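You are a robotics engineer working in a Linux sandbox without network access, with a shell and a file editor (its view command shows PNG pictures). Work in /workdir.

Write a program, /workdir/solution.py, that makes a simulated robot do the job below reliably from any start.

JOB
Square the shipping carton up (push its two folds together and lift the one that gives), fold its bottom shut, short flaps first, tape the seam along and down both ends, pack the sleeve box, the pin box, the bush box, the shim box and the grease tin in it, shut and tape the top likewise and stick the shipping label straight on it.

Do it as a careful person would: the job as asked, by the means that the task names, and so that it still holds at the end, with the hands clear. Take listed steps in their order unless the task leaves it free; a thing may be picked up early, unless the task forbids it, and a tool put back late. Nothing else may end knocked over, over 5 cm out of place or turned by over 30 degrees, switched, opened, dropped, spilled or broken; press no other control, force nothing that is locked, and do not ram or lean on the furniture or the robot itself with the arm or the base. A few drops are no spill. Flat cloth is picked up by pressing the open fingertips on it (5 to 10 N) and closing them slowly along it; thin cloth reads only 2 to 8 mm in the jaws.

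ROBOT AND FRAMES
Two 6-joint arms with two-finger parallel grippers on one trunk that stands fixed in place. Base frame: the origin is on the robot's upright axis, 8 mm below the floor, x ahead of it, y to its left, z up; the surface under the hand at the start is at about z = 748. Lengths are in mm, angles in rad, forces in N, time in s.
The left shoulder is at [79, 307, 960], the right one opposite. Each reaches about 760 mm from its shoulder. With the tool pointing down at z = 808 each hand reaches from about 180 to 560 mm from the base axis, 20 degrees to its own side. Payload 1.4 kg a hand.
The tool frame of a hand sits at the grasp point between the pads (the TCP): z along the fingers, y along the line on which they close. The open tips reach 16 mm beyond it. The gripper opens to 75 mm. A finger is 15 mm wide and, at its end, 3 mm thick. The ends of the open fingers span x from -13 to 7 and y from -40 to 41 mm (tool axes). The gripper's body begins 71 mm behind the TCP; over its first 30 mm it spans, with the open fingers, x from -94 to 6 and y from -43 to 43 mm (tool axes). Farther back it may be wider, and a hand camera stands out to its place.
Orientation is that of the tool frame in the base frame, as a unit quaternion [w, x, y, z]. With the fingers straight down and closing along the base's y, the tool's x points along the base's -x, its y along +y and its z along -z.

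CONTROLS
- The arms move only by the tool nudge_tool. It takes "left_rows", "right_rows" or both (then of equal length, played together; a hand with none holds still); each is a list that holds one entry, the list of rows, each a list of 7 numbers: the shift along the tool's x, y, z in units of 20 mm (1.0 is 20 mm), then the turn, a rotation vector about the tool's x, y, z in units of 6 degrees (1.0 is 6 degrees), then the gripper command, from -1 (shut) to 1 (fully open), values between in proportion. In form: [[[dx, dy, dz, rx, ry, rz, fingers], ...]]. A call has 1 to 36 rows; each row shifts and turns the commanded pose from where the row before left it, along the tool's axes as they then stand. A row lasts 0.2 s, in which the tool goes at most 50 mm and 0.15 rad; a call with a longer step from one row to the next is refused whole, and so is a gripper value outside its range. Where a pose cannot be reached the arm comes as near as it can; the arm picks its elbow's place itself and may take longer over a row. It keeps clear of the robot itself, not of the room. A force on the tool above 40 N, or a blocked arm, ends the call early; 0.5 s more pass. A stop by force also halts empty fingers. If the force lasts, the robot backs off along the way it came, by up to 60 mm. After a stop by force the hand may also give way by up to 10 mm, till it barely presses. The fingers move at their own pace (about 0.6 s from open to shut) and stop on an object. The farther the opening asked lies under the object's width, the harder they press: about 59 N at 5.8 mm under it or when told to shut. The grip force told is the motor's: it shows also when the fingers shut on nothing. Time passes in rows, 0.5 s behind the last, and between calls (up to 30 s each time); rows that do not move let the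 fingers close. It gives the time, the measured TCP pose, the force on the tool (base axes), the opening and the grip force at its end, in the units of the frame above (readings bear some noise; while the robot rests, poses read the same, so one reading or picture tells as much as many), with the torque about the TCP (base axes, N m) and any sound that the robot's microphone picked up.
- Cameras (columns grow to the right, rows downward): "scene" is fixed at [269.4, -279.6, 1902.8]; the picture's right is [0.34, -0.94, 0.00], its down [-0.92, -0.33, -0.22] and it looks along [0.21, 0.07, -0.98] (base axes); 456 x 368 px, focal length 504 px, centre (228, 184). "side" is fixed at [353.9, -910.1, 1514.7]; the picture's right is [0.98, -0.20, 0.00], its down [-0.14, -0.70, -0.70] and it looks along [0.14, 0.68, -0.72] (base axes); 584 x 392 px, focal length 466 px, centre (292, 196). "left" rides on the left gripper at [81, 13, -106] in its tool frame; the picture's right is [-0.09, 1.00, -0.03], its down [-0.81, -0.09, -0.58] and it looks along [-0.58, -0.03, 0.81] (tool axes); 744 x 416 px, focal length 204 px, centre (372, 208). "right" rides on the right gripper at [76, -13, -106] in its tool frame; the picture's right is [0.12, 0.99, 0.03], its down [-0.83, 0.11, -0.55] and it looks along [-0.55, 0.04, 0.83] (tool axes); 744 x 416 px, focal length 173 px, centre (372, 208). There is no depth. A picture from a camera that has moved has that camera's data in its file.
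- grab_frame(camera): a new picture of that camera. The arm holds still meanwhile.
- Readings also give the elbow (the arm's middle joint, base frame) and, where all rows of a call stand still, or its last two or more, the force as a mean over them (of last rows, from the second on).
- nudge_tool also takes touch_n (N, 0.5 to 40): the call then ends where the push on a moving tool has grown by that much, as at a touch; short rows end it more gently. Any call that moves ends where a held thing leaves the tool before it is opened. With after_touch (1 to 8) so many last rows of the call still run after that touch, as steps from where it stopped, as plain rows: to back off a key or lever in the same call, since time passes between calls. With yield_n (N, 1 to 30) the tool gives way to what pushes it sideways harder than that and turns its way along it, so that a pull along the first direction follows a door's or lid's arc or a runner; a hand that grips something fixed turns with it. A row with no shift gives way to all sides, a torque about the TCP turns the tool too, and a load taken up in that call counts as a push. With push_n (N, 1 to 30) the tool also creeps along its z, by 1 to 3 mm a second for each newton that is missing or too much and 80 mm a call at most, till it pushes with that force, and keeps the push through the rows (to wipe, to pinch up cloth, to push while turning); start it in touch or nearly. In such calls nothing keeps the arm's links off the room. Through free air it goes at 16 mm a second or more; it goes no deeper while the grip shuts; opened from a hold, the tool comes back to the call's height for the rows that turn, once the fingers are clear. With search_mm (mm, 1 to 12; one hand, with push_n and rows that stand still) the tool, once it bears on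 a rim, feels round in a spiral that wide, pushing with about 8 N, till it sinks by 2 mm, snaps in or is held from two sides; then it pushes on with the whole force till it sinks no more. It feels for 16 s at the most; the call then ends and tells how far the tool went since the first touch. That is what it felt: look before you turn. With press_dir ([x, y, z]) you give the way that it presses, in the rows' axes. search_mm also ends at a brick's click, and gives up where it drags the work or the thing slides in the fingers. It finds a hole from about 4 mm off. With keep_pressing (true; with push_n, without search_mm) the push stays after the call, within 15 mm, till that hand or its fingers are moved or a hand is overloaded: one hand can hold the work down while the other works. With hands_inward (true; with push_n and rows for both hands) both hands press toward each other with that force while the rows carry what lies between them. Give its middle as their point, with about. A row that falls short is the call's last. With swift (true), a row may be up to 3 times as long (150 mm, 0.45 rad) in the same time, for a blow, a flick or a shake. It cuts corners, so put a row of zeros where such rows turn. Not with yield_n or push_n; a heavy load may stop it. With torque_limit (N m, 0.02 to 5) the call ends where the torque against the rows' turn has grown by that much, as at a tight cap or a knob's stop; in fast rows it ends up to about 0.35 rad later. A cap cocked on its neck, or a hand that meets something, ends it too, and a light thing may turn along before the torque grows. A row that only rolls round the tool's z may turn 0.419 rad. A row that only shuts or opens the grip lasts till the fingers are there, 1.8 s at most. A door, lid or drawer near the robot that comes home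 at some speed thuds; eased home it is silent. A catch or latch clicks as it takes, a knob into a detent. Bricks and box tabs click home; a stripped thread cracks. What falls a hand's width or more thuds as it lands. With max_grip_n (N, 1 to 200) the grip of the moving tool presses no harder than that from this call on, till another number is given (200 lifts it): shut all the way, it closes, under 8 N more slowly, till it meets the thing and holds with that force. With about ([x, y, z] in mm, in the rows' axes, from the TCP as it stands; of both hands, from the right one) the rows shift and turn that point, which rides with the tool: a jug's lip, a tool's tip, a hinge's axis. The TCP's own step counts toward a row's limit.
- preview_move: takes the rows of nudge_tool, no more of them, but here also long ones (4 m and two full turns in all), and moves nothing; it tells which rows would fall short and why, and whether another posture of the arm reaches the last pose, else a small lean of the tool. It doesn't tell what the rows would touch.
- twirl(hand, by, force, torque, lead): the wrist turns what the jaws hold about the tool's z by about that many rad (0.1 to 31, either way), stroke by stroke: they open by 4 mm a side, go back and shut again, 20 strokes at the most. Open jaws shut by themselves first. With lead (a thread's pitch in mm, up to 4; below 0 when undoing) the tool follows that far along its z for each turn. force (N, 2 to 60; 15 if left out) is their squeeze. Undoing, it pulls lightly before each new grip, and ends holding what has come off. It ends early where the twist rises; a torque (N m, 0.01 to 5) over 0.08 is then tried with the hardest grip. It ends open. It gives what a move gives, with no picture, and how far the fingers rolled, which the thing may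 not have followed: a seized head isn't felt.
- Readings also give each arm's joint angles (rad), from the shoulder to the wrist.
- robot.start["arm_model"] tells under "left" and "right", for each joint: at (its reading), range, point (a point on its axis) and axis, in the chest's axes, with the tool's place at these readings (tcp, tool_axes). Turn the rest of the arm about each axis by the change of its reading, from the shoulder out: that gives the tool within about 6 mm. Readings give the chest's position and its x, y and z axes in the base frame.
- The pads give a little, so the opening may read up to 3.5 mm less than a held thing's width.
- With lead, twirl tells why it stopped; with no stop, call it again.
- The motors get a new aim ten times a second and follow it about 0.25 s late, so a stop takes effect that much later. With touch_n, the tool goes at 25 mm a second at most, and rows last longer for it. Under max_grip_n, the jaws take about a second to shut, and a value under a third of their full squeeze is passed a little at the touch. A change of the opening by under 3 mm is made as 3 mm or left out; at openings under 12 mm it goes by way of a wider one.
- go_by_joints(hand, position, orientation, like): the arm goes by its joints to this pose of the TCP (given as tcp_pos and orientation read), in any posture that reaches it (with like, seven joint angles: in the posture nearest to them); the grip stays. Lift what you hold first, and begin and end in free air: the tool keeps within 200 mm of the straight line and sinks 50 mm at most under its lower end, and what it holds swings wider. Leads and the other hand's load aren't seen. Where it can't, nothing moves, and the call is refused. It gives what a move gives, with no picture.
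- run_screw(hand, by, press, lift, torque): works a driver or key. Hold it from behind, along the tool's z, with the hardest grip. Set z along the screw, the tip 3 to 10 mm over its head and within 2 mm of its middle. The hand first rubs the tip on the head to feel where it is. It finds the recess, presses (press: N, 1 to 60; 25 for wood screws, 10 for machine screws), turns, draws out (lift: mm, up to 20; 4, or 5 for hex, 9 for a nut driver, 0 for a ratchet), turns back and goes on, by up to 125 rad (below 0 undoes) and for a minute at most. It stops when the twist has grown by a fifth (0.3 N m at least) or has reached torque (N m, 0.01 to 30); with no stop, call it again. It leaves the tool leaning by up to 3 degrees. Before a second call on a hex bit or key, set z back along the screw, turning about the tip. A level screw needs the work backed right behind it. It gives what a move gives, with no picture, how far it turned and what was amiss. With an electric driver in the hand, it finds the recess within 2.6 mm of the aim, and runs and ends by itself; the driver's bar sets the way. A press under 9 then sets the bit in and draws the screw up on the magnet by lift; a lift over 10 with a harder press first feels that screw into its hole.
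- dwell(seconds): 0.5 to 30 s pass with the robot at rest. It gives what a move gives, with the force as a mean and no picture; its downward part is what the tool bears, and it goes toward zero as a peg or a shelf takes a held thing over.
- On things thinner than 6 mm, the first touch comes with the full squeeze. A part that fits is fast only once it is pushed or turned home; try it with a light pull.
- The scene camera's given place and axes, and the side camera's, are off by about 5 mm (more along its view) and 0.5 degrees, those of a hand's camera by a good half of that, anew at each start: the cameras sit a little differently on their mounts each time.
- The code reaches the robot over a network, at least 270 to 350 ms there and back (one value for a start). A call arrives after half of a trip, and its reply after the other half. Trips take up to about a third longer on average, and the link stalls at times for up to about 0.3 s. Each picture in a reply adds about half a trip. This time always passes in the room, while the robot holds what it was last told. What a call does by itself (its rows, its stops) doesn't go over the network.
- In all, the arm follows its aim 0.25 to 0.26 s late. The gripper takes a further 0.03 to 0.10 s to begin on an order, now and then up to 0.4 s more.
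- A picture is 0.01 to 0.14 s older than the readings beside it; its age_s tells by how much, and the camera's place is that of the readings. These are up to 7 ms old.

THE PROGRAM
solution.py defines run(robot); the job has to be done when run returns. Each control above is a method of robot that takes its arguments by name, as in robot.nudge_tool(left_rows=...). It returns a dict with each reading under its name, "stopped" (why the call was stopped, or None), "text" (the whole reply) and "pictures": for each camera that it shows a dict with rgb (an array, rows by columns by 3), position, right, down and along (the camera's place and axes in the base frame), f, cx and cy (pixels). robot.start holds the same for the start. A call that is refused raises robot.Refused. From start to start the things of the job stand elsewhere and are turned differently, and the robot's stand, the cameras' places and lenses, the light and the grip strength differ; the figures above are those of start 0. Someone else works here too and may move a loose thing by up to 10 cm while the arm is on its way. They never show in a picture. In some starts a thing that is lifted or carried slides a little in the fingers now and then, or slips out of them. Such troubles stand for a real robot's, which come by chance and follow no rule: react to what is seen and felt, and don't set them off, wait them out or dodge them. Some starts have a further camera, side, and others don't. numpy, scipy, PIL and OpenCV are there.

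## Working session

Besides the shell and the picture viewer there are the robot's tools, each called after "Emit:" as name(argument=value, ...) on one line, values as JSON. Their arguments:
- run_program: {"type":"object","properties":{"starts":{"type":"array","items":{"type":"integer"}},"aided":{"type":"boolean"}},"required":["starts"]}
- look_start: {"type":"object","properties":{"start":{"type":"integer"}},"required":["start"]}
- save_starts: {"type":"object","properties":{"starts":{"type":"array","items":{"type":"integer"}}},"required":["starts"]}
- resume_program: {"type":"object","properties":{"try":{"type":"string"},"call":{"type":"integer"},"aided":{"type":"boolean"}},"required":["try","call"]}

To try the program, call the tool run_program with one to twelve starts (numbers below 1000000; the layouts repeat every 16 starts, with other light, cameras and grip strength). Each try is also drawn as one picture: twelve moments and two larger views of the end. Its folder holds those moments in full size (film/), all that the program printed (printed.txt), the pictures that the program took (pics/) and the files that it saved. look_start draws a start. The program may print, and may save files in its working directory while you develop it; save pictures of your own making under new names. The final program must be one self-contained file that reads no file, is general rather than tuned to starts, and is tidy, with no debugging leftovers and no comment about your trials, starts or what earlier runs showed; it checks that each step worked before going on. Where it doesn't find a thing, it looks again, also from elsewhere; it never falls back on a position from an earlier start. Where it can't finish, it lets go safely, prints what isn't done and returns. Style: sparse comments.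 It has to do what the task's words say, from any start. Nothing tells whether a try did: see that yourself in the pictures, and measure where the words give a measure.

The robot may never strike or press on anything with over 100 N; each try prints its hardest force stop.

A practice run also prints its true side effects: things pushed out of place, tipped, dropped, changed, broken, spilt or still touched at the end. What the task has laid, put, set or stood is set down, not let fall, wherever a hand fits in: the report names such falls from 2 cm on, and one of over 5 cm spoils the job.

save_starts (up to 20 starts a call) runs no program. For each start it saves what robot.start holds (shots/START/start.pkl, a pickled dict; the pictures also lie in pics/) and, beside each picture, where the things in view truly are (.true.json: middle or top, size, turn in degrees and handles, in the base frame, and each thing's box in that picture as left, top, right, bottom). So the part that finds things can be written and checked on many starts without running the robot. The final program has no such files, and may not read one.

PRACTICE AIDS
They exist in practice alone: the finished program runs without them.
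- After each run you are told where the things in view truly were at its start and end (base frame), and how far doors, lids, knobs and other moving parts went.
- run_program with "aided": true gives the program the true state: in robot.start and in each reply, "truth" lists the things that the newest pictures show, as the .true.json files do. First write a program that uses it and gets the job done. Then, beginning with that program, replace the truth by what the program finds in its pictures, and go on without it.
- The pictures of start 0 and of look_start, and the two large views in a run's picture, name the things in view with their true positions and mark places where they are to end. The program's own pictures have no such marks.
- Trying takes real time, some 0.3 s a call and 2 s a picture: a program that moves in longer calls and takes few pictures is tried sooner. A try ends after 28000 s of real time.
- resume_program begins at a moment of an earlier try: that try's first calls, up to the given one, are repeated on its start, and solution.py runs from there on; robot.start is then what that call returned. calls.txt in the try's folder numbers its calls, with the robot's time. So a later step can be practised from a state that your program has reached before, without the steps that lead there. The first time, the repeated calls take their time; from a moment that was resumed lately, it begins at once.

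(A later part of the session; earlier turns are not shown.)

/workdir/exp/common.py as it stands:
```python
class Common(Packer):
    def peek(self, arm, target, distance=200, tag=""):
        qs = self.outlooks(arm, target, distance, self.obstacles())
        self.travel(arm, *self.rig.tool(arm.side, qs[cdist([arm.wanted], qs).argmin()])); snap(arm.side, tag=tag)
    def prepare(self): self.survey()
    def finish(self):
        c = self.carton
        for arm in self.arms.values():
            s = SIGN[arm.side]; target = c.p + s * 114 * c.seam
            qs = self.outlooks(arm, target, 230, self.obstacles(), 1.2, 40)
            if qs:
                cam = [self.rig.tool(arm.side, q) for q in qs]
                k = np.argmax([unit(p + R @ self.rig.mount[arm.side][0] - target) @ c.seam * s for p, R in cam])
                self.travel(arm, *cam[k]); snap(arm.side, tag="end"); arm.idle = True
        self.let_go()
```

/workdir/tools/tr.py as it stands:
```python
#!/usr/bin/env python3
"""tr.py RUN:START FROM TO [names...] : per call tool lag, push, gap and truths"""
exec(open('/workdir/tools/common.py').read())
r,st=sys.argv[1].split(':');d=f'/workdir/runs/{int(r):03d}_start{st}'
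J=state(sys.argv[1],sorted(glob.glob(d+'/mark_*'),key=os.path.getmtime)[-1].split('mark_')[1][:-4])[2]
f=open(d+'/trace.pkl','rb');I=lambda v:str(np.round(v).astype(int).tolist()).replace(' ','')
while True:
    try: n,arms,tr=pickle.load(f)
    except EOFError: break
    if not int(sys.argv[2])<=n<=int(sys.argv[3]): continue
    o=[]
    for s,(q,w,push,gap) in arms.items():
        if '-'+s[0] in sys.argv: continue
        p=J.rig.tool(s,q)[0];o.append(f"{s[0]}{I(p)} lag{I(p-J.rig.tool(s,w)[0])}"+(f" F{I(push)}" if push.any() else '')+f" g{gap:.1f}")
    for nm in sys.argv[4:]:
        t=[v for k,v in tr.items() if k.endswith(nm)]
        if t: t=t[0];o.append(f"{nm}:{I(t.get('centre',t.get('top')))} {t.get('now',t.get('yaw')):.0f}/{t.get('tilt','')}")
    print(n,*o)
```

```bash
cd /workdir && sed -n 380,745p src/job.py
```

```text
        reached = self.bend(poses, {"left": aid or 0, "right": 0}, goal, force)
        self.robot.dwell(seconds=4)
        ways = dict(zip(("left", "right"), np.linspace(reached, 0.6 * reached - 15, 6).T))
        self.move(**{side: [poses(side, a, 0, force * max(0, 1 - k / 3)) for k, a in enumerate(back)]
                     + [poses(side, back[-1], 25)] for side, back in ways.items()}, speed=50)
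        self.left.idle = self.right.idle = True
        carton.flaps[carton.upper, numbers] = 0.59 * reached * DEG
        views = self.watch(before, flaps=0.05 * np.eye(2)[:, [carton.upper]])
        for number in numbers:
            carton.check_flap(views, number)
        note("  flaps", carton.flaps[carton.upper] / DEG)
        stayed = np.linalg.norm(carton.p - before.p) < 30 and carton.seam @ before.seam > math.cos(0.25)
        return stayed and carton.flaps[carton.upper, numbers].min() > (0.59 * goal - 14) * DEG

    def hold_down(self, number, angle, helpers):
        """Lays the right fingers along both short flaps, clear of a long flap at this angle; gives the way out."""
        carton, right = self.carton, self.right
        ajar = self.obstacles()
        carton.flaps[carton.upper, 1::2] = 88 * DEG
        flaps = carton.flaps.copy()
        flaps[carton.upper] = np.roll([angle, 150, -7, 150], number) * DEG
        blocks = carton.bodies(flaps=flaps)

        def plan(*style):
            for up in (-10, 30, 70):
                yield blocks, {"right": self.bar(up, *style)}
            for helper in helpers:
                yield (), {"right": self.bar(0, *style), "left": helper}

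        style = self.arrange(plan, (-60, -24, -30, -22), (-52, 20, 6, 8), "hold the short flaps down", least=-0.2)
        self.travel(right, *self.bar(70, *style), blocks=ajar)
        self.settle(right, within=2.5)
        self.go(right, (*self.bar(0, *style), -5 * EZ), speed=40, rest=1)
        note("bar", right.p - right.aim[0], ang("ltf", "rtf", "ftf", "ktf"))
        return self.bar(70, *style)

    def bar(self, up, along=-52, across=-3, tilt=-15, heading=-6):
        carton = self.carton
        R = turn(-tilt * DEG * carton.seam) @ turn(heading * DEG * EZ) @ hand(carton.seam, -40)
        return tip_at(carton.p + along * carton.seam + across * carton.ahead + (44 + up) * EZ, R)

    def fold_short_flaps(self):
        goal = 102 if self.carton.upper else 150
        return self.crease(self.carton.seam, goal, 4.1, 14, (0, *(-10, 15, 60) * 2), (0, *(40, 32, 120) * 2))

    def fold_long_flaps(self):
        aid = 38 if self.carton.upper and self.carton.flaps[1, ::2].max() < 20 * DEG else None
        return self.crease(-self.carton.ahead, 90, 5.2, 58, (0, 10, 48, 50, -35, 10, -30),
                           (40, 55, 65, 130, 10, 65, 50), aid)

    def make_room(self, step):
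        """Slides the standing carton aside where a step would be cramped."""
        carton = self.carton
        x, y, yaw = self.site(copy.deepcopy(carton), step, (-50, -60, -12), (50, 60, 12), 0.1)
        with contextlib.suppress(NoRoom):
            self.shift(*carton.p[:2] + (x, y), yaw - carton.turn_to(0) / DEG, 9)

    def shut(self):
        def folded():
            self.make_room(fold)
            return fold(self)

        self.make_room(Packer.fold_short_flaps)
        for _ in attempts(lambda: abs(self.carton.opening / DEG - 90) < 4 or self.carton.upper,
                          "the carton does not stay square"):
            self.true_up()
        for fold in (Packer.fold_short_flaps, Packer.fold_long_flaps):
            for _ in attempts(folded, "the flaps do not stay folded", 2):
                self.shift(*self.spot, 35)

    def pack(self):
        shim, tin, sleeve, pin, bush = self.items
        floor, gap = 2 * CARD, (LENGTH - bush.size[0] - tin.size[0] - shim.size[0]) / 4
        for item, side in ((sleeve, -1), (pin, 1)):
            self.stow(item, side * (item.size[0] / 2 + 7), floor)
        for item, side in ((tin, 0), (bush, -1), (shim, 1)):
            self.stow(item, side * (item.size[0] / 2 + tin.size[0] / 2 + gap), floor + pin.size[2])
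        self.watch(flaps=[[0], [0.15]])

    @persistent
    def stow(self, item, along, height):
        """Sets the item on the carton's middle line."""
        carton, right = self.carton, self.right
        blocks = carton.bodies()
        goal = item.moved(vec(*carton.p[:2], self.rig.table + height) + along * carton.seam, frame(EZ, carton.seam))

        def way_in(opening, hold, sway, swing):
            return [goal.moved(goal.p + sway * (up > 40) * carton.seam,
                               turn(swing * DEG * max(0, up - 40) / 140 * carton.seam) @ goal.R).held(hold, opening, up)
                    for up in (195 - height, 110, 70, 40, 0)]

        def entry(tilt, flip, offset, sway, swing):
            yield 1 - abs(offset) / 2
            yield (LENGTH / 2 - abs(along + sway) - item.size[0] / 2 - 3) / 8
            for pose in way_in(item.width + 8, item.hold(tilt, 180 * (flip > 0), 0, offset), sway, swing):
                yield blocks, {"right": pose}

        tilt, flip, offset, *style = self.arrange(entry, (-20 if item.round else 8, -1, -1, -12, 0), (30, 1, 1, 12, 16),
                                                  f"pack the {item.name}", least=-0.4)
        hold = functools.partial(item.hold, tilt, offset=offset)
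        self.fetch(item, hold, (-180, 180))
        right.hold = hold(180 * (flip > 0))
        self.travel(right, *way_in(0, right.hold, *style)[0])
        self.check_hold(right)
        try:
            self.settle(right, within=2.5)
            self.go(right, *way_in(0, right.hold, *style)[:4], speed=70, rest=1)
            self.settle(right, within=2)
            self.put(right, goal, item.width + 8)
        except Missed:
            note("SLIPPED in the carton")
            right.unload()
        self.standing.remove(item)
        way_out = way_in(right.opening, right.hold, *style)[2::-1]
        self.go(right, *[pose for pose in way_out if pose[0][2] > right.aim[0][2] - 5], speed=100)
        right.idle = True
        view, top, latest = self.view("right"), goal.top(), copy.copy(carton)
        shown = evidence([view], top, item.colour, BROWN)[carton.reveals(view, top)]
        note("  packed", len(shown), round(shown.sum()))
        if shown.sum() < -0.5 * len(shown) - 5:
            raise Missed(f"the {item.name} is not in the carton")
        if latest.track([view]) < 0.3 or np.linalg.norm(latest.p - carton.p) > 7:
            self.watch(flaps=[[0], [0.1]])

    def tape(self):
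        """Rolls the gun up the right end, along the seam and down the left end; the left hand holds the carton."""
        carton, left, right = self.carton, self.left, self.right
        pull, far, top = -carton.seam, carton.ahead, carton.p + 50 * EZ
        flaps = carton.flaps.copy()
        flaps[carton.upper] = 90 * DEG
        blocks = carton.bodies(flaps=flaps)
        around = [*blocks, *self.obstacles(carton)]
        right.edge = roller_edge(right.hold)
        error, low = np.zeros(3), -41 if carton.upper else -51

        def roller(along, up, lean, push=NO_PUSH):
            return *roller_at(top + error + along * pull + up * EZ, pull, lean, right.hold), push

        def straddle(up, along, heading, tilt, opening=50):
            return tip_at(top + along * pull + up * EZ, hand(turn(heading * DEG * EZ) @ -pull, tilt), opening,
                          TIP + 5 * EX)

        def steady(up, along, across, heading, tilt, roll):
            R = hand(turn(heading * DEG * EZ) @ -pull, tilt, 0, roll)
            return tip_at(top + along * pull + across * far + up * EZ, R, 0, TIP + 5 * EX)

        def plan(*style):
            for spot in ((128, low - 6, 55, -5 * pull), (128, 0, 55, -5 * pull), (88, 14, 52, -6 * EZ), (134, -20, 55),
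                         (190, low, 25)):
                yield blocks, {"right": roller(*spot), "left": (*steady(3, *style[3:]), -22 * EZ)}
            for spot in ((-150, low, -3), (-45, 14, 10, -6 * EZ), (-128, 0, -3, 5 * pull)):
                yield blocks, {"right": roller(*spot), "left": (*straddle(3, *style[:3]), -16 * EZ)}
            yield blocks, {"left": straddle(62, *style[:3], 70)}
            yield blocks, {"right": roller(20, 14, 28), "left": shifted(steady(25, *style[3:]), 25 * far)}

        def tell(tag):
            r = right.tip - top
            note(" ", tag, vec(r @ pull, r[2], r @ far), ang(), [l for l in self.last["text"].split("\n") if "heard" in l])

        def roll(along, up, lean, push):
            self.go(right, roller(along, up, lean, push), speed=30, spin=0.2, rest=1)
            tell((along, up))
            miss = top + along * pull + up * EZ - right.tip
            if abs(miss @ unit(push)) > 16:
                raise Missed("the roller has left the carton")
            error[:] += 0.6 * (miss - (miss @ unit(push)) * unit(push))

        style = self.arrange(plan, (15, -20, 35, -40, 30, -70, 35, -40), (65, 20, 62, 50, 50, 0, 68, 40),
                             "tape the seam")
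        self.travel(left, *straddle(62, *style[:3], 70))
        self.settle(left)
        self.go(left, straddle(36, *style[:3], 70), (*straddle(0, *style[:3]), -16 * EZ), speed=25, rest=1)
        self.raise_gun(right)
        self.travel(right, *roller(-150, low, -3)[:3], around)
        self.check_hold(right)
        self.heard, right.edge = [], roller_edge(right.hold)
        for attempt in attempts(lambda: self.heard, "the tape does not stick", 3):
            self.go(right, at(push=NO_PUSH), at(right.aim[0] - 8 * attempt * pull), roller(-134, low, -3), speed=30)
            self.settle(right)
            self.go(right, roller(-126, low, -3), at(push=(5 + attempt) * pull), speed=20, rest=2)
            tell("on")
            roll(-126, -10 + 3 * attempt, -3, (5 + attempt) * pull)
        self.go(right, roller(-126, 0, -3, 4 * pull), roller(-122, 20, 0, 2 * pull), roller(-80, 20, 5),
                speed=25, rest=1)
        self.settle(right, within=3)
        tell("over")
        self.go(right, roller(-80, 12, 5), at(push=-6 * EZ), speed=20, rest=1)
        tell("top")
        error += (right.tip - top - error - 10 * EZ) * EZ
        roll(-80, 12, 5, -6 * EZ)
        roll(-45, 12, 10, -6 * EZ)
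        self.go(left, at(push=NO_PUSH), shifted(straddle(30, *style[:3]), 20 * pull))
        self.travel(left, *shifted(steady(25, *style[3:]), 25 * far), around)
        for along, lean in ((0, 22), (50, 38), (88, 52)):
            roll(along, 12, lean, -6 * EZ)
        under_edge = min(-18, right.tip[2] - top[2] - 29)
        self.go(left, steady(15, *style[3:]), steady(0, *style[3:]), at(push=-22 * EZ), speed=40)
        for along, force in ((105, 5), (112, 4), (119, 3), (126, 2)):
            self.go(right, roller(along, 12, 55, -force * EZ), speed=20, spin=0.2, rest=1)
            tell(along)
            if right.tip[2] < top[2]:
                break
        error *= 0
        self.go(right, roller(134, under_edge, 55), speed=25, rest=1)
        self.settle(right, within=3)
        self.go(left, (*steady(0, *style[3:]), -22 * EZ), speed=40)
        tell("off")
        self.go(right, roller(126, under_edge, 55), speed=25)
        for up in (under_edge, -34, low - 6):
            roll(126, up, 55, -5 * pull)
        self.go(right, roller(135, low - 6, 45), roller(170, low, 20), roller(240, low, 10), speed=60, spin=0.3, rest=1)
        tell("cut")
        self.go(left, at(push=NO_PUSH), steady(40, *style[3:]))
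        right.edge, left.idle = FINGER_EDGE, True
        if 11 * "rip" + "snap" not in "".join(self.heard) or self.heard[-1] != "snap":
            raise Missed("the tape has not run out whole")
        carton.flaps = flaps

    @persistent
    def take_gun(self, gun):
        self.fetch(gun, lambda heading: WORK, (180, 180), self.reserved)
        self.right.idle = True

    @persistent
    def stick(self, label):
        """Lays the label along the front flap, free end first, and presses it on."""
        left, right, carton = self.left, self.right, self.carton
        blocks = carton.bodies()
        goal, u = carton.p + 50 * EZ - 34 * carton.R[:, 2], carton.seam

        def grasp(along, tilt, lean, roll):
            return hand(along, tilt, lean, math.copysign(90, roll))

        def pinch(back, up, opening, *style):
            return tip_at(label.p - (42 + back) * label.R[:, 1] + (75 + up) * EZ, grasp(label.R[:, 1], *style), opening)

        def lay(angle, opening, back, _, *style):
            point = goal + (57 - back - 101 * math.cos(angle * DEG)) * u + 101 * math.sin(angle * DEG) * EZ
            return tip_at(point, grasp(u, 62, *style), opening)

        def dab(along, up, heading, tilt, roll):
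            return tip_at(goal + along * u + up * EZ, hand(level(heading), tilt, 0, roll))

        def plan(*style):
            yield 1 - abs(style[1]) / 60
            for back, up in ((35, 0), (0, 0), (20, 100)):
                yield blocks, {"left": pinch(back, up, 30, *style[:3])}
            yield blocks, {"left": shifted(lay(50, 0, 0, *style[:3]), 45 * EZ)}
            for along in (45, 0):
                yield blocks, {"right": dab(along, 2, *style[3:]), "left": lay(4, 0, 0, *style[:3])}

        def press(along):
            self.go(right, at(push=NO_PUSH), at(right.aim[0] + 12 * EZ), dab(along, 12, *style[3:]),
                    dab(along, 0, *style[3:]), at(push=-8 * EZ), speed=40, rest=3)

        style = self.arrange(plan, (60, -36, -1, 0, 0, -90), (90, 36, 1.1, 120, 35, 90), "stick the label on")
        self.travel(left, *pinch(30, 70, 30, *style[:3]))
        self.confirm(left, label)
        self.go(left, pinch(35, 0, 30, *style[:3]), rest=1)
        self.settle(left)
        self.go(left, pinch(0, 0, 30, *style[:3]), speed=40, rest=1)
        self.settle(left)
        self.grip(left, 0)
        self.go(left, *[pinch(back, up, 0, *style[:3]) for back, up in ((0, 15), (5, 35), (15, 70), (20, 110))],
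                speed=40, rest=1)
        bare = evidence([self.view("left")], label.top(), DARK, PALE | TABLE).mean()
        note("  bare", round(bare, 2), left.gap)
        if bare < 0:
            raise Missed("the label has not come off the feeder")
        left.carried = placed(np.c_[np.linspace((0, 20, -12), (0, 85, -45), 3), np.full(3, 38)], TIP,
                              left.aim[1].T @ label.R)
        self.travel(left, *shifted(lay(50, 0, 0, *style[:3]), 45 * EZ))
        left.unload()
        self.settle(left)
        snap("left", tag="label")
        self.go(left, *[lay(a, 0, 0, *style[:3]) for a in (50, 40, 30, 20, 10, 4)], speed=35, rest=1)
        self.settle(left)
        self.travel(right, *dab(45, 25, *style[3:]))
        self.settle(right)
        for along in (45, 22, 0):
            press(along)
        self.go(left, lay(7, 10, 0, *style[:3]), rest=3)
        self.go(left, lay(7, 10, 40, *style[:3]), speed=30, rest=1)
        self.withdraw(left)
        for along in (-22, -45):
            press(along)
        self.go(right, at(push=NO_PUSH), dab(-45, 60, *style[3:]))
        right.idle = True
        stuck = label.moved(goal, frame(EZ, carton.ahead))
        stuck.looks = [label.looks[0] + 25 * EZ]
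        seen = stuck.track(self.look_at(goal, 260))
        note("label", round(seen, 2), (stuck.p - goal) @ stuck.R, round(stuck.R[:, 0] @ u / DEG, 1))
        if seen < 0.3 or abs(stuck.R[:, 0] @ u) > 8 * DEG:
            raise Failure("the label does not lie straight on the carton")

    def stick_label(self):
        self.stick(self.label)

    def lay_out(self):
        """Decides where the carton is to be folded and taped, and clears that part of the table."""
        self.home = copy.copy(self.gun)
        far = max(0, 77 - self.bench.inland(vec(400, -170, 0)))
        self.spot = vec(420 + far, far - 185, 6 - far / 8)
        self.tape_spot = vec(452 + far / 2, min(-215, self.label.p[1] - 205), 40)
        ghost = Carton(self.carton.p, self.carton.R, 90)
        ghost.flaps[0] = 90 * DEG
        self.reserved = [block(vec(0, -440, self.rig.table), 800 * EX, 560 * EY, 100 * EZ)]
        self.clear(cubes(ghost.placed(*self.spot, self.rig.table, 270).solid() + (0, 0, 0, 55)), self.gun)

    def stand_up(self, turned=0):
        spot = self.spot + (0, 0, turned)
        for _ in attempts(lambda: not self.carton.lying, "the carton does not stand up"):
            self.tip_up(*spot)
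        self.shift(*spot, 35)

    def turn_for_tape(self):
        self.shift(*self.tape_spot)

    @persistent
    def seal(self, gun, put_away):
        carton = self.carton
        if self.right.load:
            self.set_aside(gun)
            self.watch()
        with contextlib.suppress(NoRoom):
            self.turn_for_tape()
        self.take_gun(gun)
        ajar = copy.deepcopy(carton)
        self.tape()
        put_away(gun)
        self.watch(ajar, flaps=0.1)
        if carton.flaps[carton.upper, ::2].min() < 65 * DEG:
            raise Missed("the tape does not hold")

    def seal_bottom(self):
        self.seal(self.gun, self.set_aside)

    def seal_top(self):
        self.seal(self.gun, self.return_gun)

    def turn_over(self):
        carton, spot = self.carton, vec(max(440, self.spot[0]), -200, 8)
        spot += self.site(carton.placed(*spot, self.rig.table), Packer.lay_over, (-25, -110, -10), (40, 50, 12))
        self.spot += self.site(carton.placed(*self.spot, self.rig.table, 180), Packer.turn_for_tape,
                               (-25, -55, -6), (25, 10, 6), 0.25)
        for _ in attempts(lambda: carton.upper, "the carton does not turn over"):
            self.shift(*spot)
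            self.lay_over()
            if carton.lying:
                self.stand_up(12)

    def return_gun(self, gun):
        home = self.home
        try:
            for _ in attempts(lambda: not self.right.load and np.abs(gun.solid() - home.solid()).max() < 40,
                              "it slips"):
                self.put_back(gun, home)
                self.locate(gun)
        except Failure as trouble:
            print(f"The tape gun is not back in its place: {trouble}.")
            if self.right.load:
                self.set_aside(gun)
```

```bash
cd /workdir && python3 tools/drops.py 119 | head -3; cat tools/drops.py; grep -n -B12 -A25 'STOP 555' runs/119_start239/log.txt | cut -c1-220; grep -n -B8 -A8 'STOP 138' runs/119_start239/log.txt | cut -c1-220
```

```text
shim  6 along across fall moved tilt: mean [ 4.8  0.3  0.7 -0.3  0.7] sd [3.1 4.1 1.5 0.5 1.1] max [9.1 8.4 4.  0.9 3. ]
greas 6 along across fall moved tilt: mean [ 1.5 -0.8  0.   0.1  0.3] sd [1.5 2.  0.  0.3 0.5] max [2.9 3.8 0.  0.5 1. ]
sleev 6 along across fall moved tilt: mean [-0.9 -1.3  0.5  0.2  0.5] sd [1.8 1.6 0.8 0.6 0.5] max [4.3 3.9 2.  0.9 1. ]
"""true fall of each item at its release in the carton, and final gaps"""
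exec(open('/workdir/tools/common.py').read())
rows=[];fin=[]
for f in sorted(glob.glob('/workdir/runs/*/mark_pack.pkl')):
    d=os.path.dirname(f);a=os.path.basename(d).replace('_start',':')
    if int(a[:3])<int(sys.argv[1]) or not os.path.exists(d+'/mark_turn_over.pkl'): continue
    n0=state(a,'turn_over')[0];n1,T,J=state(a,'pack');tr=[];truth={}
    with open(d+'/trace.pkl','rb') as h:
        while True:
            try: n,arms,fresh=pickle.load(h)
            except EOFError: break
            truth={**truth,**fresh}
            if n0<n<=n1 and 'right' in arms: tr.append((n,arms['right'],truth))
    def loc(t,name):
        c=t['shipping carton inside'];u=turn(c['yaw']*DEG*EZ)@EX;u*=-np.sign(u[1]);return (vec(*t[name]['centre'])-c['top'])@frame(EZ,u)
    shim,tin,sleeve,pin,bush=J.items
    goal={sleeve:-(sleeve.size[0]/2+4),pin:pin.size[0]/2+4,tin:0,bush:-(bush.size[0]/2+tin.size[0]/2+6),shim:shim.size[0]/2+tin.size[0]/2+6}
    for it in J.items:
        ks=[k for k in range(3,len(tr)-1) if tr[k][1][3]>tr[k-1][1][3]+3 and np.abs(loc(tr[k][2],it.name)[:2]).max()<100]
        if not ks: continue
        k=ks[0];P=[loc(tr[j][2],it.name) for j in (k-1,k+1,-1)]
        rows.append((a,it.name,tr[k][0],P[0][0]-goal[it],P[0][1],P[0][2]-P[2][2],P[2][0]-P[0][0],tr[k-1][2][it.name].get('tilt',0)))
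for it in J.items:
    A=np.array([r[3:] for r in rows if r[1]==it.name]);print(it.name[:5],len(A),'along across fall moved tilt: mean',A.mean(0),'sd',A.std(0),'max',np.abs(A).max(0))
for r in rows:
    if r[5]>8 or abs(r[3])>11: print(r[0],r[1][:4],r[2],np.round(r[3:]).astype(int),end=' | ')
188-  put [ 0.  -0.5 -1. ]
189-  packed 81 49
190-pack the bush box [ 8.2 -0.3 -0.3  6.3  9.2] 0.81 
191-move the bush box [  30.5  -68.     0.   -69.3 -127.8   56.6 -180. ] 0.9 
192-  hover 0.83 [2.  0.5 0. ]
193-  down [-1.1  2.3 -0.9]
194-  took -0.1 [-7.   1.6 -5.3] [-2.  -3.2 13.6] tilt 1
195-  seat [ 2.8 -0.2  0.9] 0.81
196-  put [-1.1 -0.6  0.6]
197-take the bush box [0.] 1.0 
198-  hover 0.94 [-0.7  5.7  0. ]
199-  down [-3.5 -3.9 -4. ]
200:STOP 555 stopped in row 4 (right hand): the held thing left the tool; the commanded pose is now the measured one
201-MISSED the bush box has slipped out of the fingers
202-  bush box [321.1 112.7  54.7] 0.57 0.82 1.072
203-pack the bush box [ 8.2 -1.  -0.3 11.2  8.4] 0.81 
204-take the bush box [0.] 1.0 
205-  hover 0.97 [ 0.2 -0.   0. ]
206-  down [-2.5 -1.3 -0.5]
207-  took -0.2 [-1.7 -3.3 -7.1] [-5.  -1.  13.3] tilt 1
208-  seat [ 1.2 -0.5  0.3] 0.53
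209-  put [-2.3 -1.1  0.6]
210-  packed 0 0
211-pack the shim box [ 8.   0.9 -0.2  3.1 16. ] 0.39 0.39 6r ball[35, 0, -127]@[445, -302, 928] | 0.75 1 value | 0.91 0 value
212-move the shim box [  47.9   23.7    0.1 -152.5 -104.3   -3.9   49.6] 0.87 
213-  hover 0.89 [1.2 0.9 0. ]
214-  down [-1.4  0.9 -2. ]
215-  took 0.0 [-2.1 -0.6 -2.4] [-0.7  5.2 10.8] tilt 0
216-  seat [1.7 0.3 1.5] 0.79
217-  put [ 2.  -2.4  1.8]
218-take the shim box [16.1] 0.93 
219-  hover 0.81 [ 1.7 -2.   0. ]
220-  down [-1.3 -0.5 -2.2]
221-  took 0.0 [-0.6 -0.8  0.3] [-0.6  3.5  8.9] tilt 0
222-  seat [ 0.9 -2.5  0.2] 0.56
223-  put [ 0.3 -0.9  4.3]
224-  packed 0 0
225-watch [ 414.1 -183.7  791.8] [0.2 1. ] 0.5 89.2 [ 0.  5.  0. -2.] [0.73, 0.67] w=89.7 in [410, -187, 745, -75] tilt 90
41-watch [ 499.9 -231.7  779. ] [ 1.5 -9.9] 0.6 27.4 [ 0. -0.  0. -0.] [0.97, 0.93, 0.93, 0.93, 0.49, 0.1] w=27.6 in [471, -162, 816, -104] tilt 0
42-square the carton [  3.4  39.2  -6.6 -28.   43.4  -5.    0. ] 0.9 
43-  pin 3.3972835974750524 [-0.9 -2.6 -1.4] w=27.0 in [472, -163, 816, -104] tilt 0
44-scoop1 [-8.  -1.2 -6.9] w=27.3 in [472, -163, 816, -104] tilt 0
45-   40 0.7 [ 1.6 -1.4 -3.2] w=39.4 in [472, -163, 816, -104] tilt 0
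46-   60 0.7 [ 3.1 -0.1 -4.2] w=57.6 in [473, -163, 816, -104] tilt 0
47-   87 0.7 [ 5.7  0.2 -3.9] w=83.9 in [473, -163, 816, -104] tilt 0
48-   122 0.1 [13.1  1.9  2.8] w=115.6 in [472, -163, 816, -104] tilt 0
49:STOP 138 stopped in row 6 (right hand): the force on the tool passed its limit at 40 N (the readings are from after the
50-   146 10.8 [0.7 0.4 0.1] w=134.8 in [463, -179, 822, -105] tilt 6
51-watch [ 513.3 -173.1  819.4] [-2.7 -8. ] -1.2 92.8 [ 0. -0.  0.  0.] [0.73, 0.68, 0.01, 0.1, 0.52, 0.7] w=92.1 in [468, -168, 816, -106]
52-== square call 150 t 321 
53-stand the carton up [0. 0.] 0.9 
54-w=90.5 in [516, -177, 875, -106] [-0.3  0.8 -2.7] 2.5
55-w=89.6 in [301, -198, 945, -86] [1.3 0.3 3. ] 2.5
56-w=90.5 in [367, -190, 920, -84] [-5.8  0.7 -3.3] 2.5
57-watch [ 408.7 -184.7  865.3] [-11.3   0.3] 1.2 89.4 [ 1. -2. -0.  1.] [0.86, 0.83] w=89.1 in [405, -188, 904, -83] tilt 90
```

```bash
cd /workdir && cat src/handle.py
```

```text
def persistent(step):
    """Repeats a step with a thing that was moved or has slipped."""
    def repeat(self, thing, *arguments, **options):
        for left in range(4, -1, -1):
            try:
                return step(self, thing, *arguments, **options)
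            except Missed as trouble:
                note("MISSED", trouble)
                self.recover(thing)
                if not left:
                    raise Failure(trouble)
    return repeat


def cubes(balls):
    return list(balls[:, None, :3] + (2 * CORNERS - 1) * balls[:, None, 3:])


class Handler(Observer):
    reserved, rehearsing = (), False

    def fixtures(self):
        return [*self.bench.bodies(), *self.leaflet.bodies(), *self.label.bodies()]

    def arrange(self, plan, low, high, what, path=(), least=0.0):
        """Chooses the style of a plan, and moves things aside that cramp it or lie in the carton's path."""
        if self.rehearsing:
            raise Rehearsal(plan, low, high)
        self.clear(path)
        found = self.search(plan, low, high, self.obstacles(self.carton), (0.7, 0.5, 0.35))
        if found[0] < 0.5:
            free = self.search(plan, low, high, self.fixtures())
            if free[0] >= least and (free[0] > found[0] + 0.15 or found[0] < least):
                self.clear([*path, *cubes(np.vstack([self.swept(plan(*free[1:]), side) for side in SIGN]))])
                found = free
        return self.adopt(plan, found, what, least)

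    def site(self, carton, step, low, high, enough=0.55, wish=lambda *way: 1):
        """The least shift and turn (degrees) of an imagined carton that gives a step room."""
        ghost, fixtures, solid = copy.copy(self), self.fixtures(), carton.solid()
        ghost.carton, ghost.rehearsing = carton, True
        try:
            step(ghost)
        except Rehearsal as rehearsal:
            plan, *ranges = rehearsal.args

        def elsewhere(x, y, yaw, *style):
            R = turn(yaw * DEG * EZ)
            p = carton.p + (x, y, 0) - R @ carton.p
            yield 0.8 - math.hypot(x, y, 4 * yaw) / 500
            yield wish(x, y, yaw)
            if x or y or yaw:
                yield (Room(fixtures[1:]).distance(placed(solid, p, R)) - 5) / 15
                yield (self.bench.inland(p + R @ carton.p) - 84) / 15
            for step in plan(*style):
                if isinstance(step, tuple):
                    poses = {side: (p + R @ pose[0], R @ pose[1], *pose[2:]) for side, pose in step[1].items()}
                    step = p + np.reshape(step[0], (-1, 8, 3)) @ R.T, poses
                yield step

        if wish(0, 0, 0) >= enough and self.search(plan, *ranges, fixtures, (enough, enough))[0] >= enough:
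            return np.zeros(3)
        found = self.search(elsewhere, (*low, *ranges[0]), (*high, *ranges[1]), fixtures, (0.5, 0.4, 0.3, 0.2))
        note("site", vec(*found[1:4]), round(found[0], 2))
        return vec(*found[1:4])

    def clear(self, blocks, spared=None, **options):
        self.look_for_strays()
        for thing in self.loose():
            if len(blocks) and thing is not spared and Room(blocks).distance(thing.solid()) < 12:
                self.set_aside(thing, blocks, **options)

    def set_aside(self, thing, blocks=(), **options):
        zone = Room(blocks, self.reserved)
        self.carry(thing, lambda place: [(zone.distance(place.solid()) - 12) / 25], **options)

    def approach(self, arm, place, hold):
        for up in (50, 0):
            yield place.bodies()[1:], {arm.side: place.held(hold, place.wide, up)}

    def confirm(self, arm, thing):
        expected = thing.p
        seen = thing.track([self.view(arm.side)])
        note("  hover", round(seen, 2), thing.p - expected)
        if seen < 0.2 or np.linalg.norm(thing.p - expected) > 15:
            raise Missed(f"the {thing.name} has moved")

    def take(self, arm, thing, hold):
        self.travel(arm, *thing.held(hold, thing.wide, 50))
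        self.confirm(arm, thing)
        self.go(arm, thing.held(hold, thing.wide, 24), speed=60, rest=1)
        self.settle(arm, within=2)
        if self.go(arm, thing.held(hold, thing.wide), speed=50, rest=1) or arm.p[2] > arm.aim[0][2] + 8:
            raise Missed(f"the fingers do not get round the {thing.name}")
        note("  down", arm.p - arm.aim[0])
        self.settle(arm, within=2)
        self.grip(arm, 0, rest=6, max_grip_n=thing.grip)
        if abs(arm.gap - thing.width) > 7:
            raise Missed(f"the {thing.name} is not between the fingers")
        if thing is self.gun:
            self.silhouette = self.shape_of(thing, arm)
        p, R = arm.aim
        arm.load, arm.hold, arm.burden = thing, hold, (thing.weight, (thing.bodies().mean((0, 1)) - p) @ R)
        arm.carried = placed(thing.balls, -hold[0] @ hold[1], hold[1].T)
        self.go(arm, at(p + 25 * EZ), speed=50, rest=1)
        note("  took", round(arm.gap - thing.width, 1), arm.p - arm.aim[0], inhand(arm))
        if thing is self.gun and arm.relief() > 0.53:
            self.give_up_hold(arm, thing)

    def shape_of(self, thing, arm):
        view = self.view(arm.side)
        return view.mask(thing.bodies()) & (view.colours & thing.colour > 0)

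    def raise_gun(self, arm):
        """Lifts the gun clear of the table, and sees that it still fills the picture as it did when gripped."""
        self.go(arm, self.gun.held(arm.hold, 0, 80), rest=1)
        bare = self.view(arm.side).colours[self.silhouette] & ROOM > 0
        note("  raised", bare.size, round(bare.mean(), 3), arm.p - arm.aim[0], inhand(arm))
        if bare.sum() > 0.07 * bare.size:
            self.give_up_hold(arm, self.gun)

    def give_up_hold(self, arm, thing):
        self.put(arm, thing, thing.wide)
        raise Missed(f"the {thing.name} has slid in the fingers")

    def check_hold(self, arm):
        arm.hold = arm.load.seat(self.view(arm.side), arm.p, arm.R, arm.hold)

    def put(self, arm, goal, opening):
        self.go(arm, goal.held(arm.hold, 0, 10), speed=60, rest=1)
        if arm.p[2] < arm.aim[0][2] + 14:
            self.settle(arm, within=2)
            self.go(arm, goal.held(arm.hold, 0, -2), speed=20)
        arm.load.p, arm.load.R = goal.p, goal.R
        arm.unload()
        self.go(arm, at(), rest=1)
        note("  put", arm.p - arm.aim[0])
        self.release(arm, opening)
        self.go(arm, at(arm.aim[0] + 42 * EZ), speed=60)
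        arm.idle = True

    def recover(self, thing):
        for arm in self.arms.values():
            if arm.load is thing and arm.gap < thing.width - 9:
                arm.unload()
                thing.p = vec(*arm.p[:2], self.rig.table)
            elif not arm.idle and not arm.load and arm.p[2] < self.rig.table + 55:
                self.release(arm, thing.wide)
                self.go(arm, at(arm.aim[0] + 45 * EZ), speed=60)
        for arm in self.arms.values():
            self.go(arm, at(push=NO_PUSH))
            arm.idle, arm.edge = True, FINGER_EDGE
        if thing not in (self.left.load, self.right.load):
            self.locate(thing)

    @persistent
    def carry(self, thing, wish, more=((), ()), near=None, leeway=(300, 480, 180), insist=True):
        """Moves a thing to a free place on the table at which the wish, a plan with more style, is comfortable."""
        self.look_for_strays()
        others, near = Room(self.obstacles(thing, self.bench)), near or thing

        def spot(x, y, yaw):
            return thing.moved(vec(near.p[0] + x, near.p[1] + y, self.rig.table), turn(yaw * DEG * EZ) @ near.R)

        def pick(*grip):
            yield 0.92 - 0.65 * math.sqrt(abs(grip[2]) / thing.holds[1][2])
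            if not arm.load:
                yield from self.approach(arm, thing, thing.hold(*grip))

        def plan(tilt, heading, lean, x, y, yaw, *style):
            goal = spot(x, y, yaw)
            yield 1.05 - math.hypot(x, y) / 1000
            yield (self.bench.inland(goal.bodies()).min() - 3) / 20
            yield (others.distance(goal.solid()) - 8) / 15
            yield from wish(goal, *style)
            yield from self.approach(arm, goal, arm.hold if arm.load else thing.hold(tilt, heading, lean))
            yield from pick(tilt, heading, lean)

        arms, reached = sorted(self.arms.values(), key=lambda arm: SIGN[arm.side] * (thing.p[1] + 120)), False
        for arm in [arm for arm in arms if arm.load is thing] or [arm for arm in arms if not arm.load]:
            low, high = (*thing.holds[0], *-vec(*leeway), *more[0]), (*thing.holds[1], *leeway, *more[1])
            carried, arm.carried = arm.carried, np.zeros((0, 4))
            found = self.search(pick, *thing.holds, self.obstacles(thing), (0.2, 0.2))
            if found[0] >= 0.2:
                reached, found = True, self.search(plan, low, high, self.obstacles(thing))
            arm.carried = carried
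            if reached and found[0] < 0.2: note("cannot", thing.name + arm.side, round(found[0], 2))
            if found[0] >= 0.2:
                break
        else:
            if insist and not arm.load:
                self.clear(self.reserved if reached else cubes(thing.solid() + (0, 0, 0, 25)), thing, insist=False)
                thing.holds = thing.awkward_holds or thing.holds
                return self.carry(thing, wish, more, near, leeway, False)
            raise NoRoom(f"there is no room to move the {thing.name}")
        style = self.adopt(plan, found, f"move the {thing.name}")
        goal = spot(*style[3:6])
        if not arm.load:
            self.take(arm, thing, thing.hold(*style[:3]))
        self.travel(arm, *goal.held(arm.hold, 0, 40))
        self.check_hold(arm)
        self.put(arm, goal, thing.wide)

    def fetch(self, thing, hold, headings, blocks=()):
        """Takes a thing with the right hand; where it lies awkwardly it is first moved, to beyond the blocks."""
        zone = Room(blocks, self.carton.bodies())

        def pick(place, heading):
            yield from self.approach(self.right, place, hold(heading))

        def wish(place, heading):
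            yield (zone.distance(place.solid()) - 12) / 25
            yield from pick(place, heading)

        plan, more = functools.partial(pick, thing), (headings[:1], headings[1:])
        for attempt in range(3):
            found = self.search(plan, *more, self.obstacles(thing))
            if found[0] > 0.15 or attempt == 2:
                break
            self.carry(thing, wish, more)
        heading, = self.adopt(plan, found, f"take the {thing.name}")
        self.take(self.right, thing, hold(heading))

    def put_back(self, thing, home):
        def wish(place, *grip):
            for end in (place, home):
                yield from self.approach(self.right, end, thing.hold(*grip))

        restore = functools.partial(self.carry, thing, lambda place: [], near=home, leeway=(12, 12, 7), insist=False)
        try:
            restore()
        except NoRoom:
            self.carry(thing, wish, thing.holds)
            restore()

    def let_go(self):
        """Sets down what is held and takes the hands away."""
        regardless = contextlib.suppress(Failure, self.robot.Refused)
        for arm in self.arms.values():
            with regardless:
                self.go(arm, at(push=NO_PUSH))
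            arm.idle, arm.edge = True, FINGER_EDGE
        for arm in self.arms.values():
            with regardless:
                if arm.load:
                    self.set_aside(arm.load)
            with regardless:
                if self.standing:
                    self.withdraw(arm)
```

```bash
cd /workdir && grep -h 'packed' runs/118_*/log.txt runs/119_*/log.txt | awk '{printf "%s/%s ", $2,$3} NR%5==0 {print ""}'; sed -i 's/if r\[5\]>8 or abs(r\[3\])>11/if r[5]>8 or abs(r[3])>11 or r[7]>8/' tools/drops.py; python3 tools/drops.py 119 | tail -1
```

```text
81/53 81/53 81/48 0/0 81/52 
81/52 81/53 81/46 0/0 81/51 
81/50 81/49 81/52 0/0 81/33 
81/50 81/51 81/48 0/0 81/56 
81/50 81/50 81/47 0/0 81/49 
81/50 81/48 81/53 0/0 0/0 
81/55 81/46 81/51 0/0 0/0 
81/52 81/48 81/49 0/0 0/0 
81/57 81/50 81/50 0/0 0/0 
81/55 81/55 81/48 0/0 0/0 
119:236 bush 552 [-7  4  0  0 56] | 
```

```bash
cd /workdir && cat src/things.py
```

```text
CARD, LENGTH, WIDTH, FLAP, INSET = 3.7, 220.0, 150.0, 76.4, 3.0
HALF_HEIGHT = (48.1, 44.1, 48.1, 44.1)
CARTON_RIM = BROWN, ROOM


def panels(opening, flaps=np.zeros((2, 4))):
    """Walls and flaps, seen from the front wall's outer middle: x along it, y to the top, z to the back wall."""
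    side = WIDTH * vec(math.cos(opening), 0, math.sin(opening))
    a, b = vec(-LENGTH / 2, 0, CARD), vec(LENGTH / 2, 0, CARD)
    creases = [a, b, b + side, a + side, a]
    bodies = []
    for k, half in enumerate(HALF_HEIGHT):
        run = creases[k + 1] - creases[k]
        along = unit(run)
        out = vec(along[2], 0, -along[0])
        bodies.append(block(creases[k] - half * EY, run, 2 * half * EY, CARD * out))
        for end, angles in zip((-EY, EY), flaps):
            c, s = math.cos(angles[k]), math.sin(angles[k])
            face = s * end + c * out
            bodies.append(block(creases[k] + INSET * along + half * end + CARD / 2 * (out - face),
                                run - 2 * INSET * along, FLAP * (c * end - s * out), CARD * face))
    return np.array(bodies)


def flat_carton(x):
    return vec(x[0], x[1], 0) + panels(2 * DEG) @ turn(x[2] * EZ).T


def on_flap(hinge, angle, radius, off):
    (_, middle, out), c, s = hinge, math.cos(angle * DEG), math.sin(angle * DEG)
    return middle + radius * (c * EZ - s * out) + (CARD / 2 + off) * (s * EZ + c * out)


class Carton:
    """Its middle and axes (as in panels), its opening and its flaps: bottom, top by front, right, back, left."""

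    def __init__(self, p, R, opening=2):
        self.p, self.R, self.opening, self.flaps = p, R, opening * DEG, np.zeros((2, 4))

    def bodies(self, opening=None, flaps=None):
        own = panels(self.opening if opening is None else opening, self.flaps if flaps is None else flaps)
        return self.p + (own - own[::3].mean((0, 1))) @ self.R.T

    def solid(self):
        bodies = self.bodies()
        return np.insert(np.linspace(bodies[:, :4:2], bodies[:, 4::2], 7).reshape(-1, 3), 3, 4, axis=1)

    def origin(self):
        return self.bodies()[0].mean(0) - CARD / 2 * self.R[:, 2]

    @property
    def lying(self):
        return abs(self.R[2, 1]) < 0.5

    @property
    def upper(self):
        return int(self.R[2, 1] > 0)

    @property
    def seam(self):
        """The long direction, to the right."""
        return self.R[:, 0] * np.sign(-self.R[1, 0])

    @property
    def ahead(self):
        return cross(EZ, self.seam)

    def placed(self, x, y, heading, table, tip=0):
        """The same carton, tipped away (degrees) and set down elsewhere."""
        other = copy.copy(self)
        other.R = turn(self.turn_to(heading) * EZ) @ turn(-tip * DEG * self.seam) @ self.R
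        other.p = vec(x, y, table + self.p[2] - other.bodies()[..., 2].min())
        return other

    def opened(self, degrees):
        other = copy.copy(self)
        other.opening = degrees * DEG
        other.p = self.p + self.origin() - other.origin()
        return other

    def turn_to(self, heading):
        return wrap(heading * DEG - math.atan2(self.ahead[1], self.ahead[0]))

    def hinge(self, toward):
        """The number of the upper flap that faces this way, its crease's point nearest the middle, and its normal."""
        walls = self.bodies()[::3]
        k = int(np.argmax((walls[:, 1] - walls[:, 0]) @ toward))
        out = unit(walls[k, 1] - walls[k, 0])
        return k, self.p + (walls[k].mean(0) - self.p) @ out * out + HALF_HEIGHT[k] * EZ, out

    def reveals(self, view, points):
        """Which points inside show through the open top, even where its flaps lean in."""
        mouth = points + (view.p - points) * (self.p[2] + 120 - points[..., 2:]) / (view.p - points)[..., 2:]
        return (np.abs((mouth - self.p) @ self.R[:, ::2]) < (75, 50)).all(-1)

    def check_flap(self, views, number):
        """Takes an upper flap to stand as far up as the views show card beyond the carton's outline."""
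        beyond, flaps = [~view.mask(self.bodies()) for view in views], self.flaps.copy()
        for angle in np.arange(flaps[self.upper, number], -0.1, -0.3)[2:]:
            flaps[self.upper, number] = angle
            flap = self.bodies(flaps=flaps)[3 * number + 1 + self.upper]
            colours = np.concatenate([view.colours[view.mask([flap]) & part] for view, part in zip(views, beyond)])
            if np.count_nonzero(colours & BROWN) > 0.65 * np.count_nonzero(colours & (BROWN | ROOM | PALE)) + 40:
                self.flaps = flaps.copy()

    def cover(self, views, places, yaw=0.0):
        """From 1 where the views show card wherever the carton would be, with its middle at these places, to -1."""
        points = 0.92 * (self.solid()[:, :3] - self.p) @ turn(yaw * EZ).T
        found = evidence(views, places[..., None, :] + points, *CARTON_RIM, 2)
        return found.sum(-1) / (np.abs(found).sum(-1) + 10)

    def seek(self, views, reach=160):
        grid, yaws = level_grid(self.p, reach, 10), np.arange(-36, 37, 6) * DEG
        scores = np.array([self.cover(views, grid, yaw) for yaw in yaws])
        best = np.unravel_index(scores.argmax(), scores.shape)
        self.p, self.R = grid[best[1:]], turn(yaws[best[0]] * EZ) @ self.R

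    def track(self, views, opening=0.05, flaps=0.0):
        def shape(x):
            bodies = (self.bodies(x[3], x[4:].reshape(2, 4)) - self.p) @ turn(x[2] * EZ).T
            return bodies + (x[0], x[1], -bodies[..., 2].min())

        guess = np.r_[self.p[:2], 0, self.opening, self.flaps.ravel()]
        spread = np.r_[15, 15, 0.15, opening, np.ravel(flaps + 0 * self.flaps)] + 1e-3
        x, seen = fit(views, shape, guess, spread, CARTON_RIM, (20, 14, 9, 6, 4, 2.5, 2.5))
        self.p = shape(x)[::3].mean((0, 1)) + views[0].rig.table * EZ
        self.R, self.opening, self.flaps = turn(x[2] * EZ) @ self.R, x[3], x[4:].reshape(2, 4)
        return seen


def cuboid(x, y, z):
    low, high = np.transpose([x, y, z])
    return low + CORNERS * (high - low)


def cylinder(x, y, radius, z):
    angles = np.arange(20) * math.pi / 10
    return np.array([(x + radius * math.cos(a), y + radius * math.sin(a), end) for a in angles for end in z])


class Thing:
    """A rigid thing on the table. Its shape is what the arms keep off, its looks are what the cameras find."""

    grip, cell, ground, scale, guesses, astray, awkward_holds = 200, 5, TABLE | BROWN, 1.0, 1, False, None
    shaded = backdrop = 0

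    def bodies(self):
        return self.p + self.scale * np.array(self.shape) @ self.R.T

    def solid(self):
        return placed(self.balls, self.p, self.R)

    def moved(self, p, R):
        other = copy.copy(self)
        other.p, other.R = p, R
        return other

    def held(self, hold, opening, up=0):
        return self.p + self.R @ hold[0] + up * EZ, self.R @ hold[1], opening

    def field(self, views, points):
        return evidence(views, points, self.colour, self.ground, 2)

    def seat(self, view, p, R, hold):
        """How the thing sits between the fingers of the tool at this pose."""
        def slid(x):
            axes = hold[1] @ turn(x[2] * EY)
            return hold[0] + axes @ (x[0], 0, x[1]), axes

        def shape(x):
            point, axes = slid(x)
            return [p - view.rig.table * EZ + (self.scale * body - point) @ axes @ R.T for body in self.looks]

        x, seen = fit([view], shape, (0, 0, 0), (6, 6, self.play),
                      (self.colour | self.shaded & ~self.backdrop, self.ground | ROOM | PALE), (25, 18, 12, 7, 4, 3))
        note("  seat", x / (1, 1, DEG), round(seen, 2))
        slide = np.abs(x) / (1, 1, DEG)
        return slid(x) if seen > 0.3 + np.linalg.norm(slide) / 45 and (slide > (3, 4, 2.5)).any() else hold

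    def top(self):
        low, high = self.looks[0].min(0), self.looks[0].max(0)
        return self.p + self.scale / 2 * (low + high + level_grid(EZ, 0.7, 0.14) * (high - low)) @ self.R.T

    def seek(self, views, centre, reach, allowed, yaws):
        """Takes the likeliest place within reach of a point, and tells how well it matches."""
        table = views[0].rig.table
        grid = level_grid(vec(*centre[:2], table + self.level), reach, self.cell)
        score, x, y, yaw = match(self.field(views, grid), grid, [self.scale * body for body in self.looks],
                                 yaws * DEG, allowed(grid))
        self.p, self.R = vec(x, y, table), turn(yaw * EZ)
        return score

    def track(self, views, growth=0.0):
        """Refines the place by the outline, and tells which share of that is seen."""
        def shape(x):
            return [vec(x[0], x[1], 0) + x[3] * body @ (turn(x[2] * EZ) @ self.R).T for body in self.looks]

        x, seen = fit(views, shape, (*self.p[:2], 0, self.scale), (8, 8, 0.13, growth + 1e-4),
                      (self.colour | self.shaded, self.ground), (14, 10, 7, 5, 3.5, 2.5))
        self.p, self.R = vec(x[0], x[1], views[0].rig.table), turn(x[2] * EZ) @ self.R
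        self.scale = np.clip(x[3], 0.91, 1.09)
        return seen - 2 * abs(x[3] - self.scale)


class Bench(Thing):
    """The table, with the wall to its left."""

    name, colour, ground, level, cell, yaws = "table", TABLE, ROOM | DARK | PALE, 0, 15, range(-20, 21, 2)
    looks = [cuboid((-350, 350), (-700, 700), (-25, 0))]
    shape = looks + [cuboid((-1000, 350), (900, 1000), (0, 900))]

    def inland(self, points):
        return ((350, 700) - np.abs((points - self.p) @ self.R)[..., :2]).min(-1)


class Leaflet(Thing):
    name, colour, ground, level, cell, yaws = "leaflet", PALE, ROOM, 8, 10, range(-130, -49, 4)
    looks = [block(vec(-213, 0, 0), 426 * EX, vec(0, 152, 264), vec(0, 2.6, -1.5))]
    shape = looks + [cuboid((-213, 213), (25, 400), (0, 40))]


class Label(Thing):
    """The label on its feeder; it stands out toward -y."""

    name, colour, ground, level, cell, yaws = "label", PALE, ROOM | BROWN | DARK, 75, 4, range(-150, -29, 6)
    looks = [cuboid((-38, 38), (-57, 57), (75, 75.5))]
    shape = [cuboid((-60, 60), (-33, 85), (0, 75)), cuboid((-38, 38), (-57, -30), (73, 77))]

    def field(self, views, points):
        return (super().field(views, points) + evidence(views, points - 65 * EZ, DARK, TABLE | BROWN | PALE, 0.5)) / 2


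ROLLER, HANDLE = vec(141.5, -50.5, 29), vec(-50, -17.5, 24)


class Gun(Thing):
    name, colour, level, yaws, guesses, weight = "tape gun", RED | ORANGE | YELLOW, 29, range(-180, 180, 6), 6, 4.1
    shaded, width, wide, play, holds = BROWN, 22, 60, 6 * DEG, ((20, -180, -32), (42, 180, 32))
    looks = [cuboid((-153, -27), (-28, -7), (10, 48)), cylinder(35, 7, 55, (4, 54)),
             block(vec(76, 43, 5), vec(66, -76, 0), vec(0.4, 0.3, 0), 48 * EZ)]
    shape = ([cuboid((-153, -18), (-29, -6), (0, 48)), cuboid((80, 154), (-62, -17), (0, 55))]
             + [vec(35, 7, 0) + cuboid((-55, 55), (-23, 23), (0, 57)) @ turn(a * DEG * EZ).T for a in (0, 45, 90, 135)])
    balls = np.vstack([np.linspace((-140, -17, 29, 22), (-30, -17, 29, 22), 5),
                       [(*point, 18)
                        for point in cylinder(35, 7, 38, (19, 40)).reshape(10, 4, 3)[:, :2].reshape(-1, 3)],
                       [(x, y, z, 10) for x, y in ((141.5, -50.5), (122, -34), (100, -25)) for z in (12, 29, 46)]])

    def track(self, views, *doubts):
        seen = super().track(views, *doubts)
        handle = self.p + np.linspace((-145, -17.5, 29), (-60, -17.5, 29), 12) @ self.R.T
        return seen * (1 + evidence(views, handle, RED | ORANGE, YELLOW | self.ground).mean()) / 2

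    @staticmethod
    def hold(tilt, heading, lean=0):
        return HANDLE, hand(EX, 20, lean, 180) if heading > 0 else hand(EX, tilt, lean)


class Item(Thing):
    grip, level, cell, play, holds = 15, 15, 3, DEG, ((-20, -180, -14), (48, 180, 14))
    backdrop, awkward_holds = BROWN, ((-25, -180, -22), (58, 180, 22))

    def __init__(self, name, size, hue, weight):
        self.name, self.usual_size, self.hue, self.weight = name, vec(*size), hue, weight
        self.round, self.shaded = size[0] == size[1], BROWN if hue & (YELLOW | ORANGE) else 0
        self.colour, (self.yaws, self.guesses) = hue | PALE, ([0], 1) if self.round else (range(0, 180, 9), 4)
        self.shape = [(CORNERS - (0.5, 0.5, 0)) * size]
        self.looks = [cylinder(0, 0, size[0] / 2, (0, size[2]))] if self.round else self.shape

    @property
    def size(self):
        return self.scale * self.usual_size

    @property
    def width(self):
        return self.size[1]

    @property
    def wide(self):
        return min(75, self.width + 22)

    @property
    def balls(self):
        radius = self.size[2] / 2
        grid = [np.linspace(-1, 1, 2 + int(length / 30)) * (length / 2 - 0.7 * radius) for length in self.size[:2]]
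        return np.array([(x, y, radius, radius) for x in grid[0] for y in grid[1]])

    def field(self, views, points):
        body = evidence(views, points, self.colour, YELLOW | ORANGE | RED | BLUE | self.ground, 1.5)
        weight = np.maximum(body + 0.3, 0.01)
        tinted = cv2.blur(weight * evidence(views, points, self.hue, PALE), (15, 15)) / cv2.blur(weight, (15, 15))
        usual = 0.85 if self.round or self.hue == PALE else -0.15
        return np.minimum(body, 2.2 - 3 * np.abs(tinted - usual))

    def hold(self, tilt, heading, lean=0, offset=0):
        ahead = level(heading if self.round else 180 * (heading > 0))
        R = hand(ahead, tilt, lean)
        point = (self.size[2] - 6 - abs(lean) / 5) * EZ + offset * (self.size[0] - self.size[1]) / 3.3 * ahead
        return point - R @ vec(-1, 0, 8), R


def goods():
    return [Item("shim box", (60, 44, 26), BLUE, 0.7), Item("grease tin", (50, 50, 30), RED | ORANGE, 0.7),
            Item("sleeve box", (86, 52, 28), YELLOW, 2.0), Item("pin box", (86, 44, 28), ORANGE | RED, 2.0),
            Item("bush box", (66, 52, 32), PALE, 2.0)]
```

```bash
cd /workdir && python3 tools/tr.py 119:236 540 556 bush -r 2>&1 | cut -c1-200; grep -n -A12 'pack the bush' runs/119_start236/log.txt | cut -c1-160
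```

```text
541 l[267,430,998] lag[-3,0,-2] g75.0
542 l[267,430,998] lag[-3,0,-2] g75.0
543 l[267,430,998] lag[-3,0,-2] g75.0
544 l[267,430,998] lag[-3,0,-2] g75.0
545 l[267,430,998] lag[-3,0,-2] g75.0
546 l[267,430,998] lag[-3,0,-2] g75.0
547 l[267,430,998] lag[-3,0,-2] g75.0
548 l[267,430,998] lag[-3,0,-2] g75.0
549 l[267,430,998] lag[-3,0,-2] g75.0
550 l[267,430,998] lag[-3,0,-2] g75.0
551 l[267,430,998] lag[-3,0,-2] g75.0
552 l[267,430,998] lag[-3,0,-2] g75.0
553 l[267,430,998] lag[-3,0,-2] g75.0
554 l[267,430,998] lag[-3,0,-2] g75.0
556 l[508,48,815] lag[-4,-4,-4] g67.0
179:pack the bush box [ 8.  -0.1 -0.2  5.2  6.7] 0.79 
180-move the bush box [  17.9  130.4    0.  -123.5  -98.9  -35.7 -134.7] 0.89 
181-  hover 0.98 [1.9 2.1 0. ]
182-  down [-0.4 -0.3 -1.8]
183-  took 0.5 [-5.   1.6 -7.7] [-5.6 -3.8 13.9] tilt 2
184-  seat [-1.3  4.   0.4] 0.18
185-  put [-1.8  1.8 -0.2]
186-take the bush box [0.] 0.92 
187-  hover 0.44 [-12.2   7.4   0. ]
188-  down [-2.  -3.6 -4.3]
189-  took 0.3 [-0.2 -2.8 -6.1] [-14.9  -5.9  13.2] tilt 1
190-  seat [4.9 2.4 0.2] 0.34
191-  put [0.7 1.6 7.2]
```

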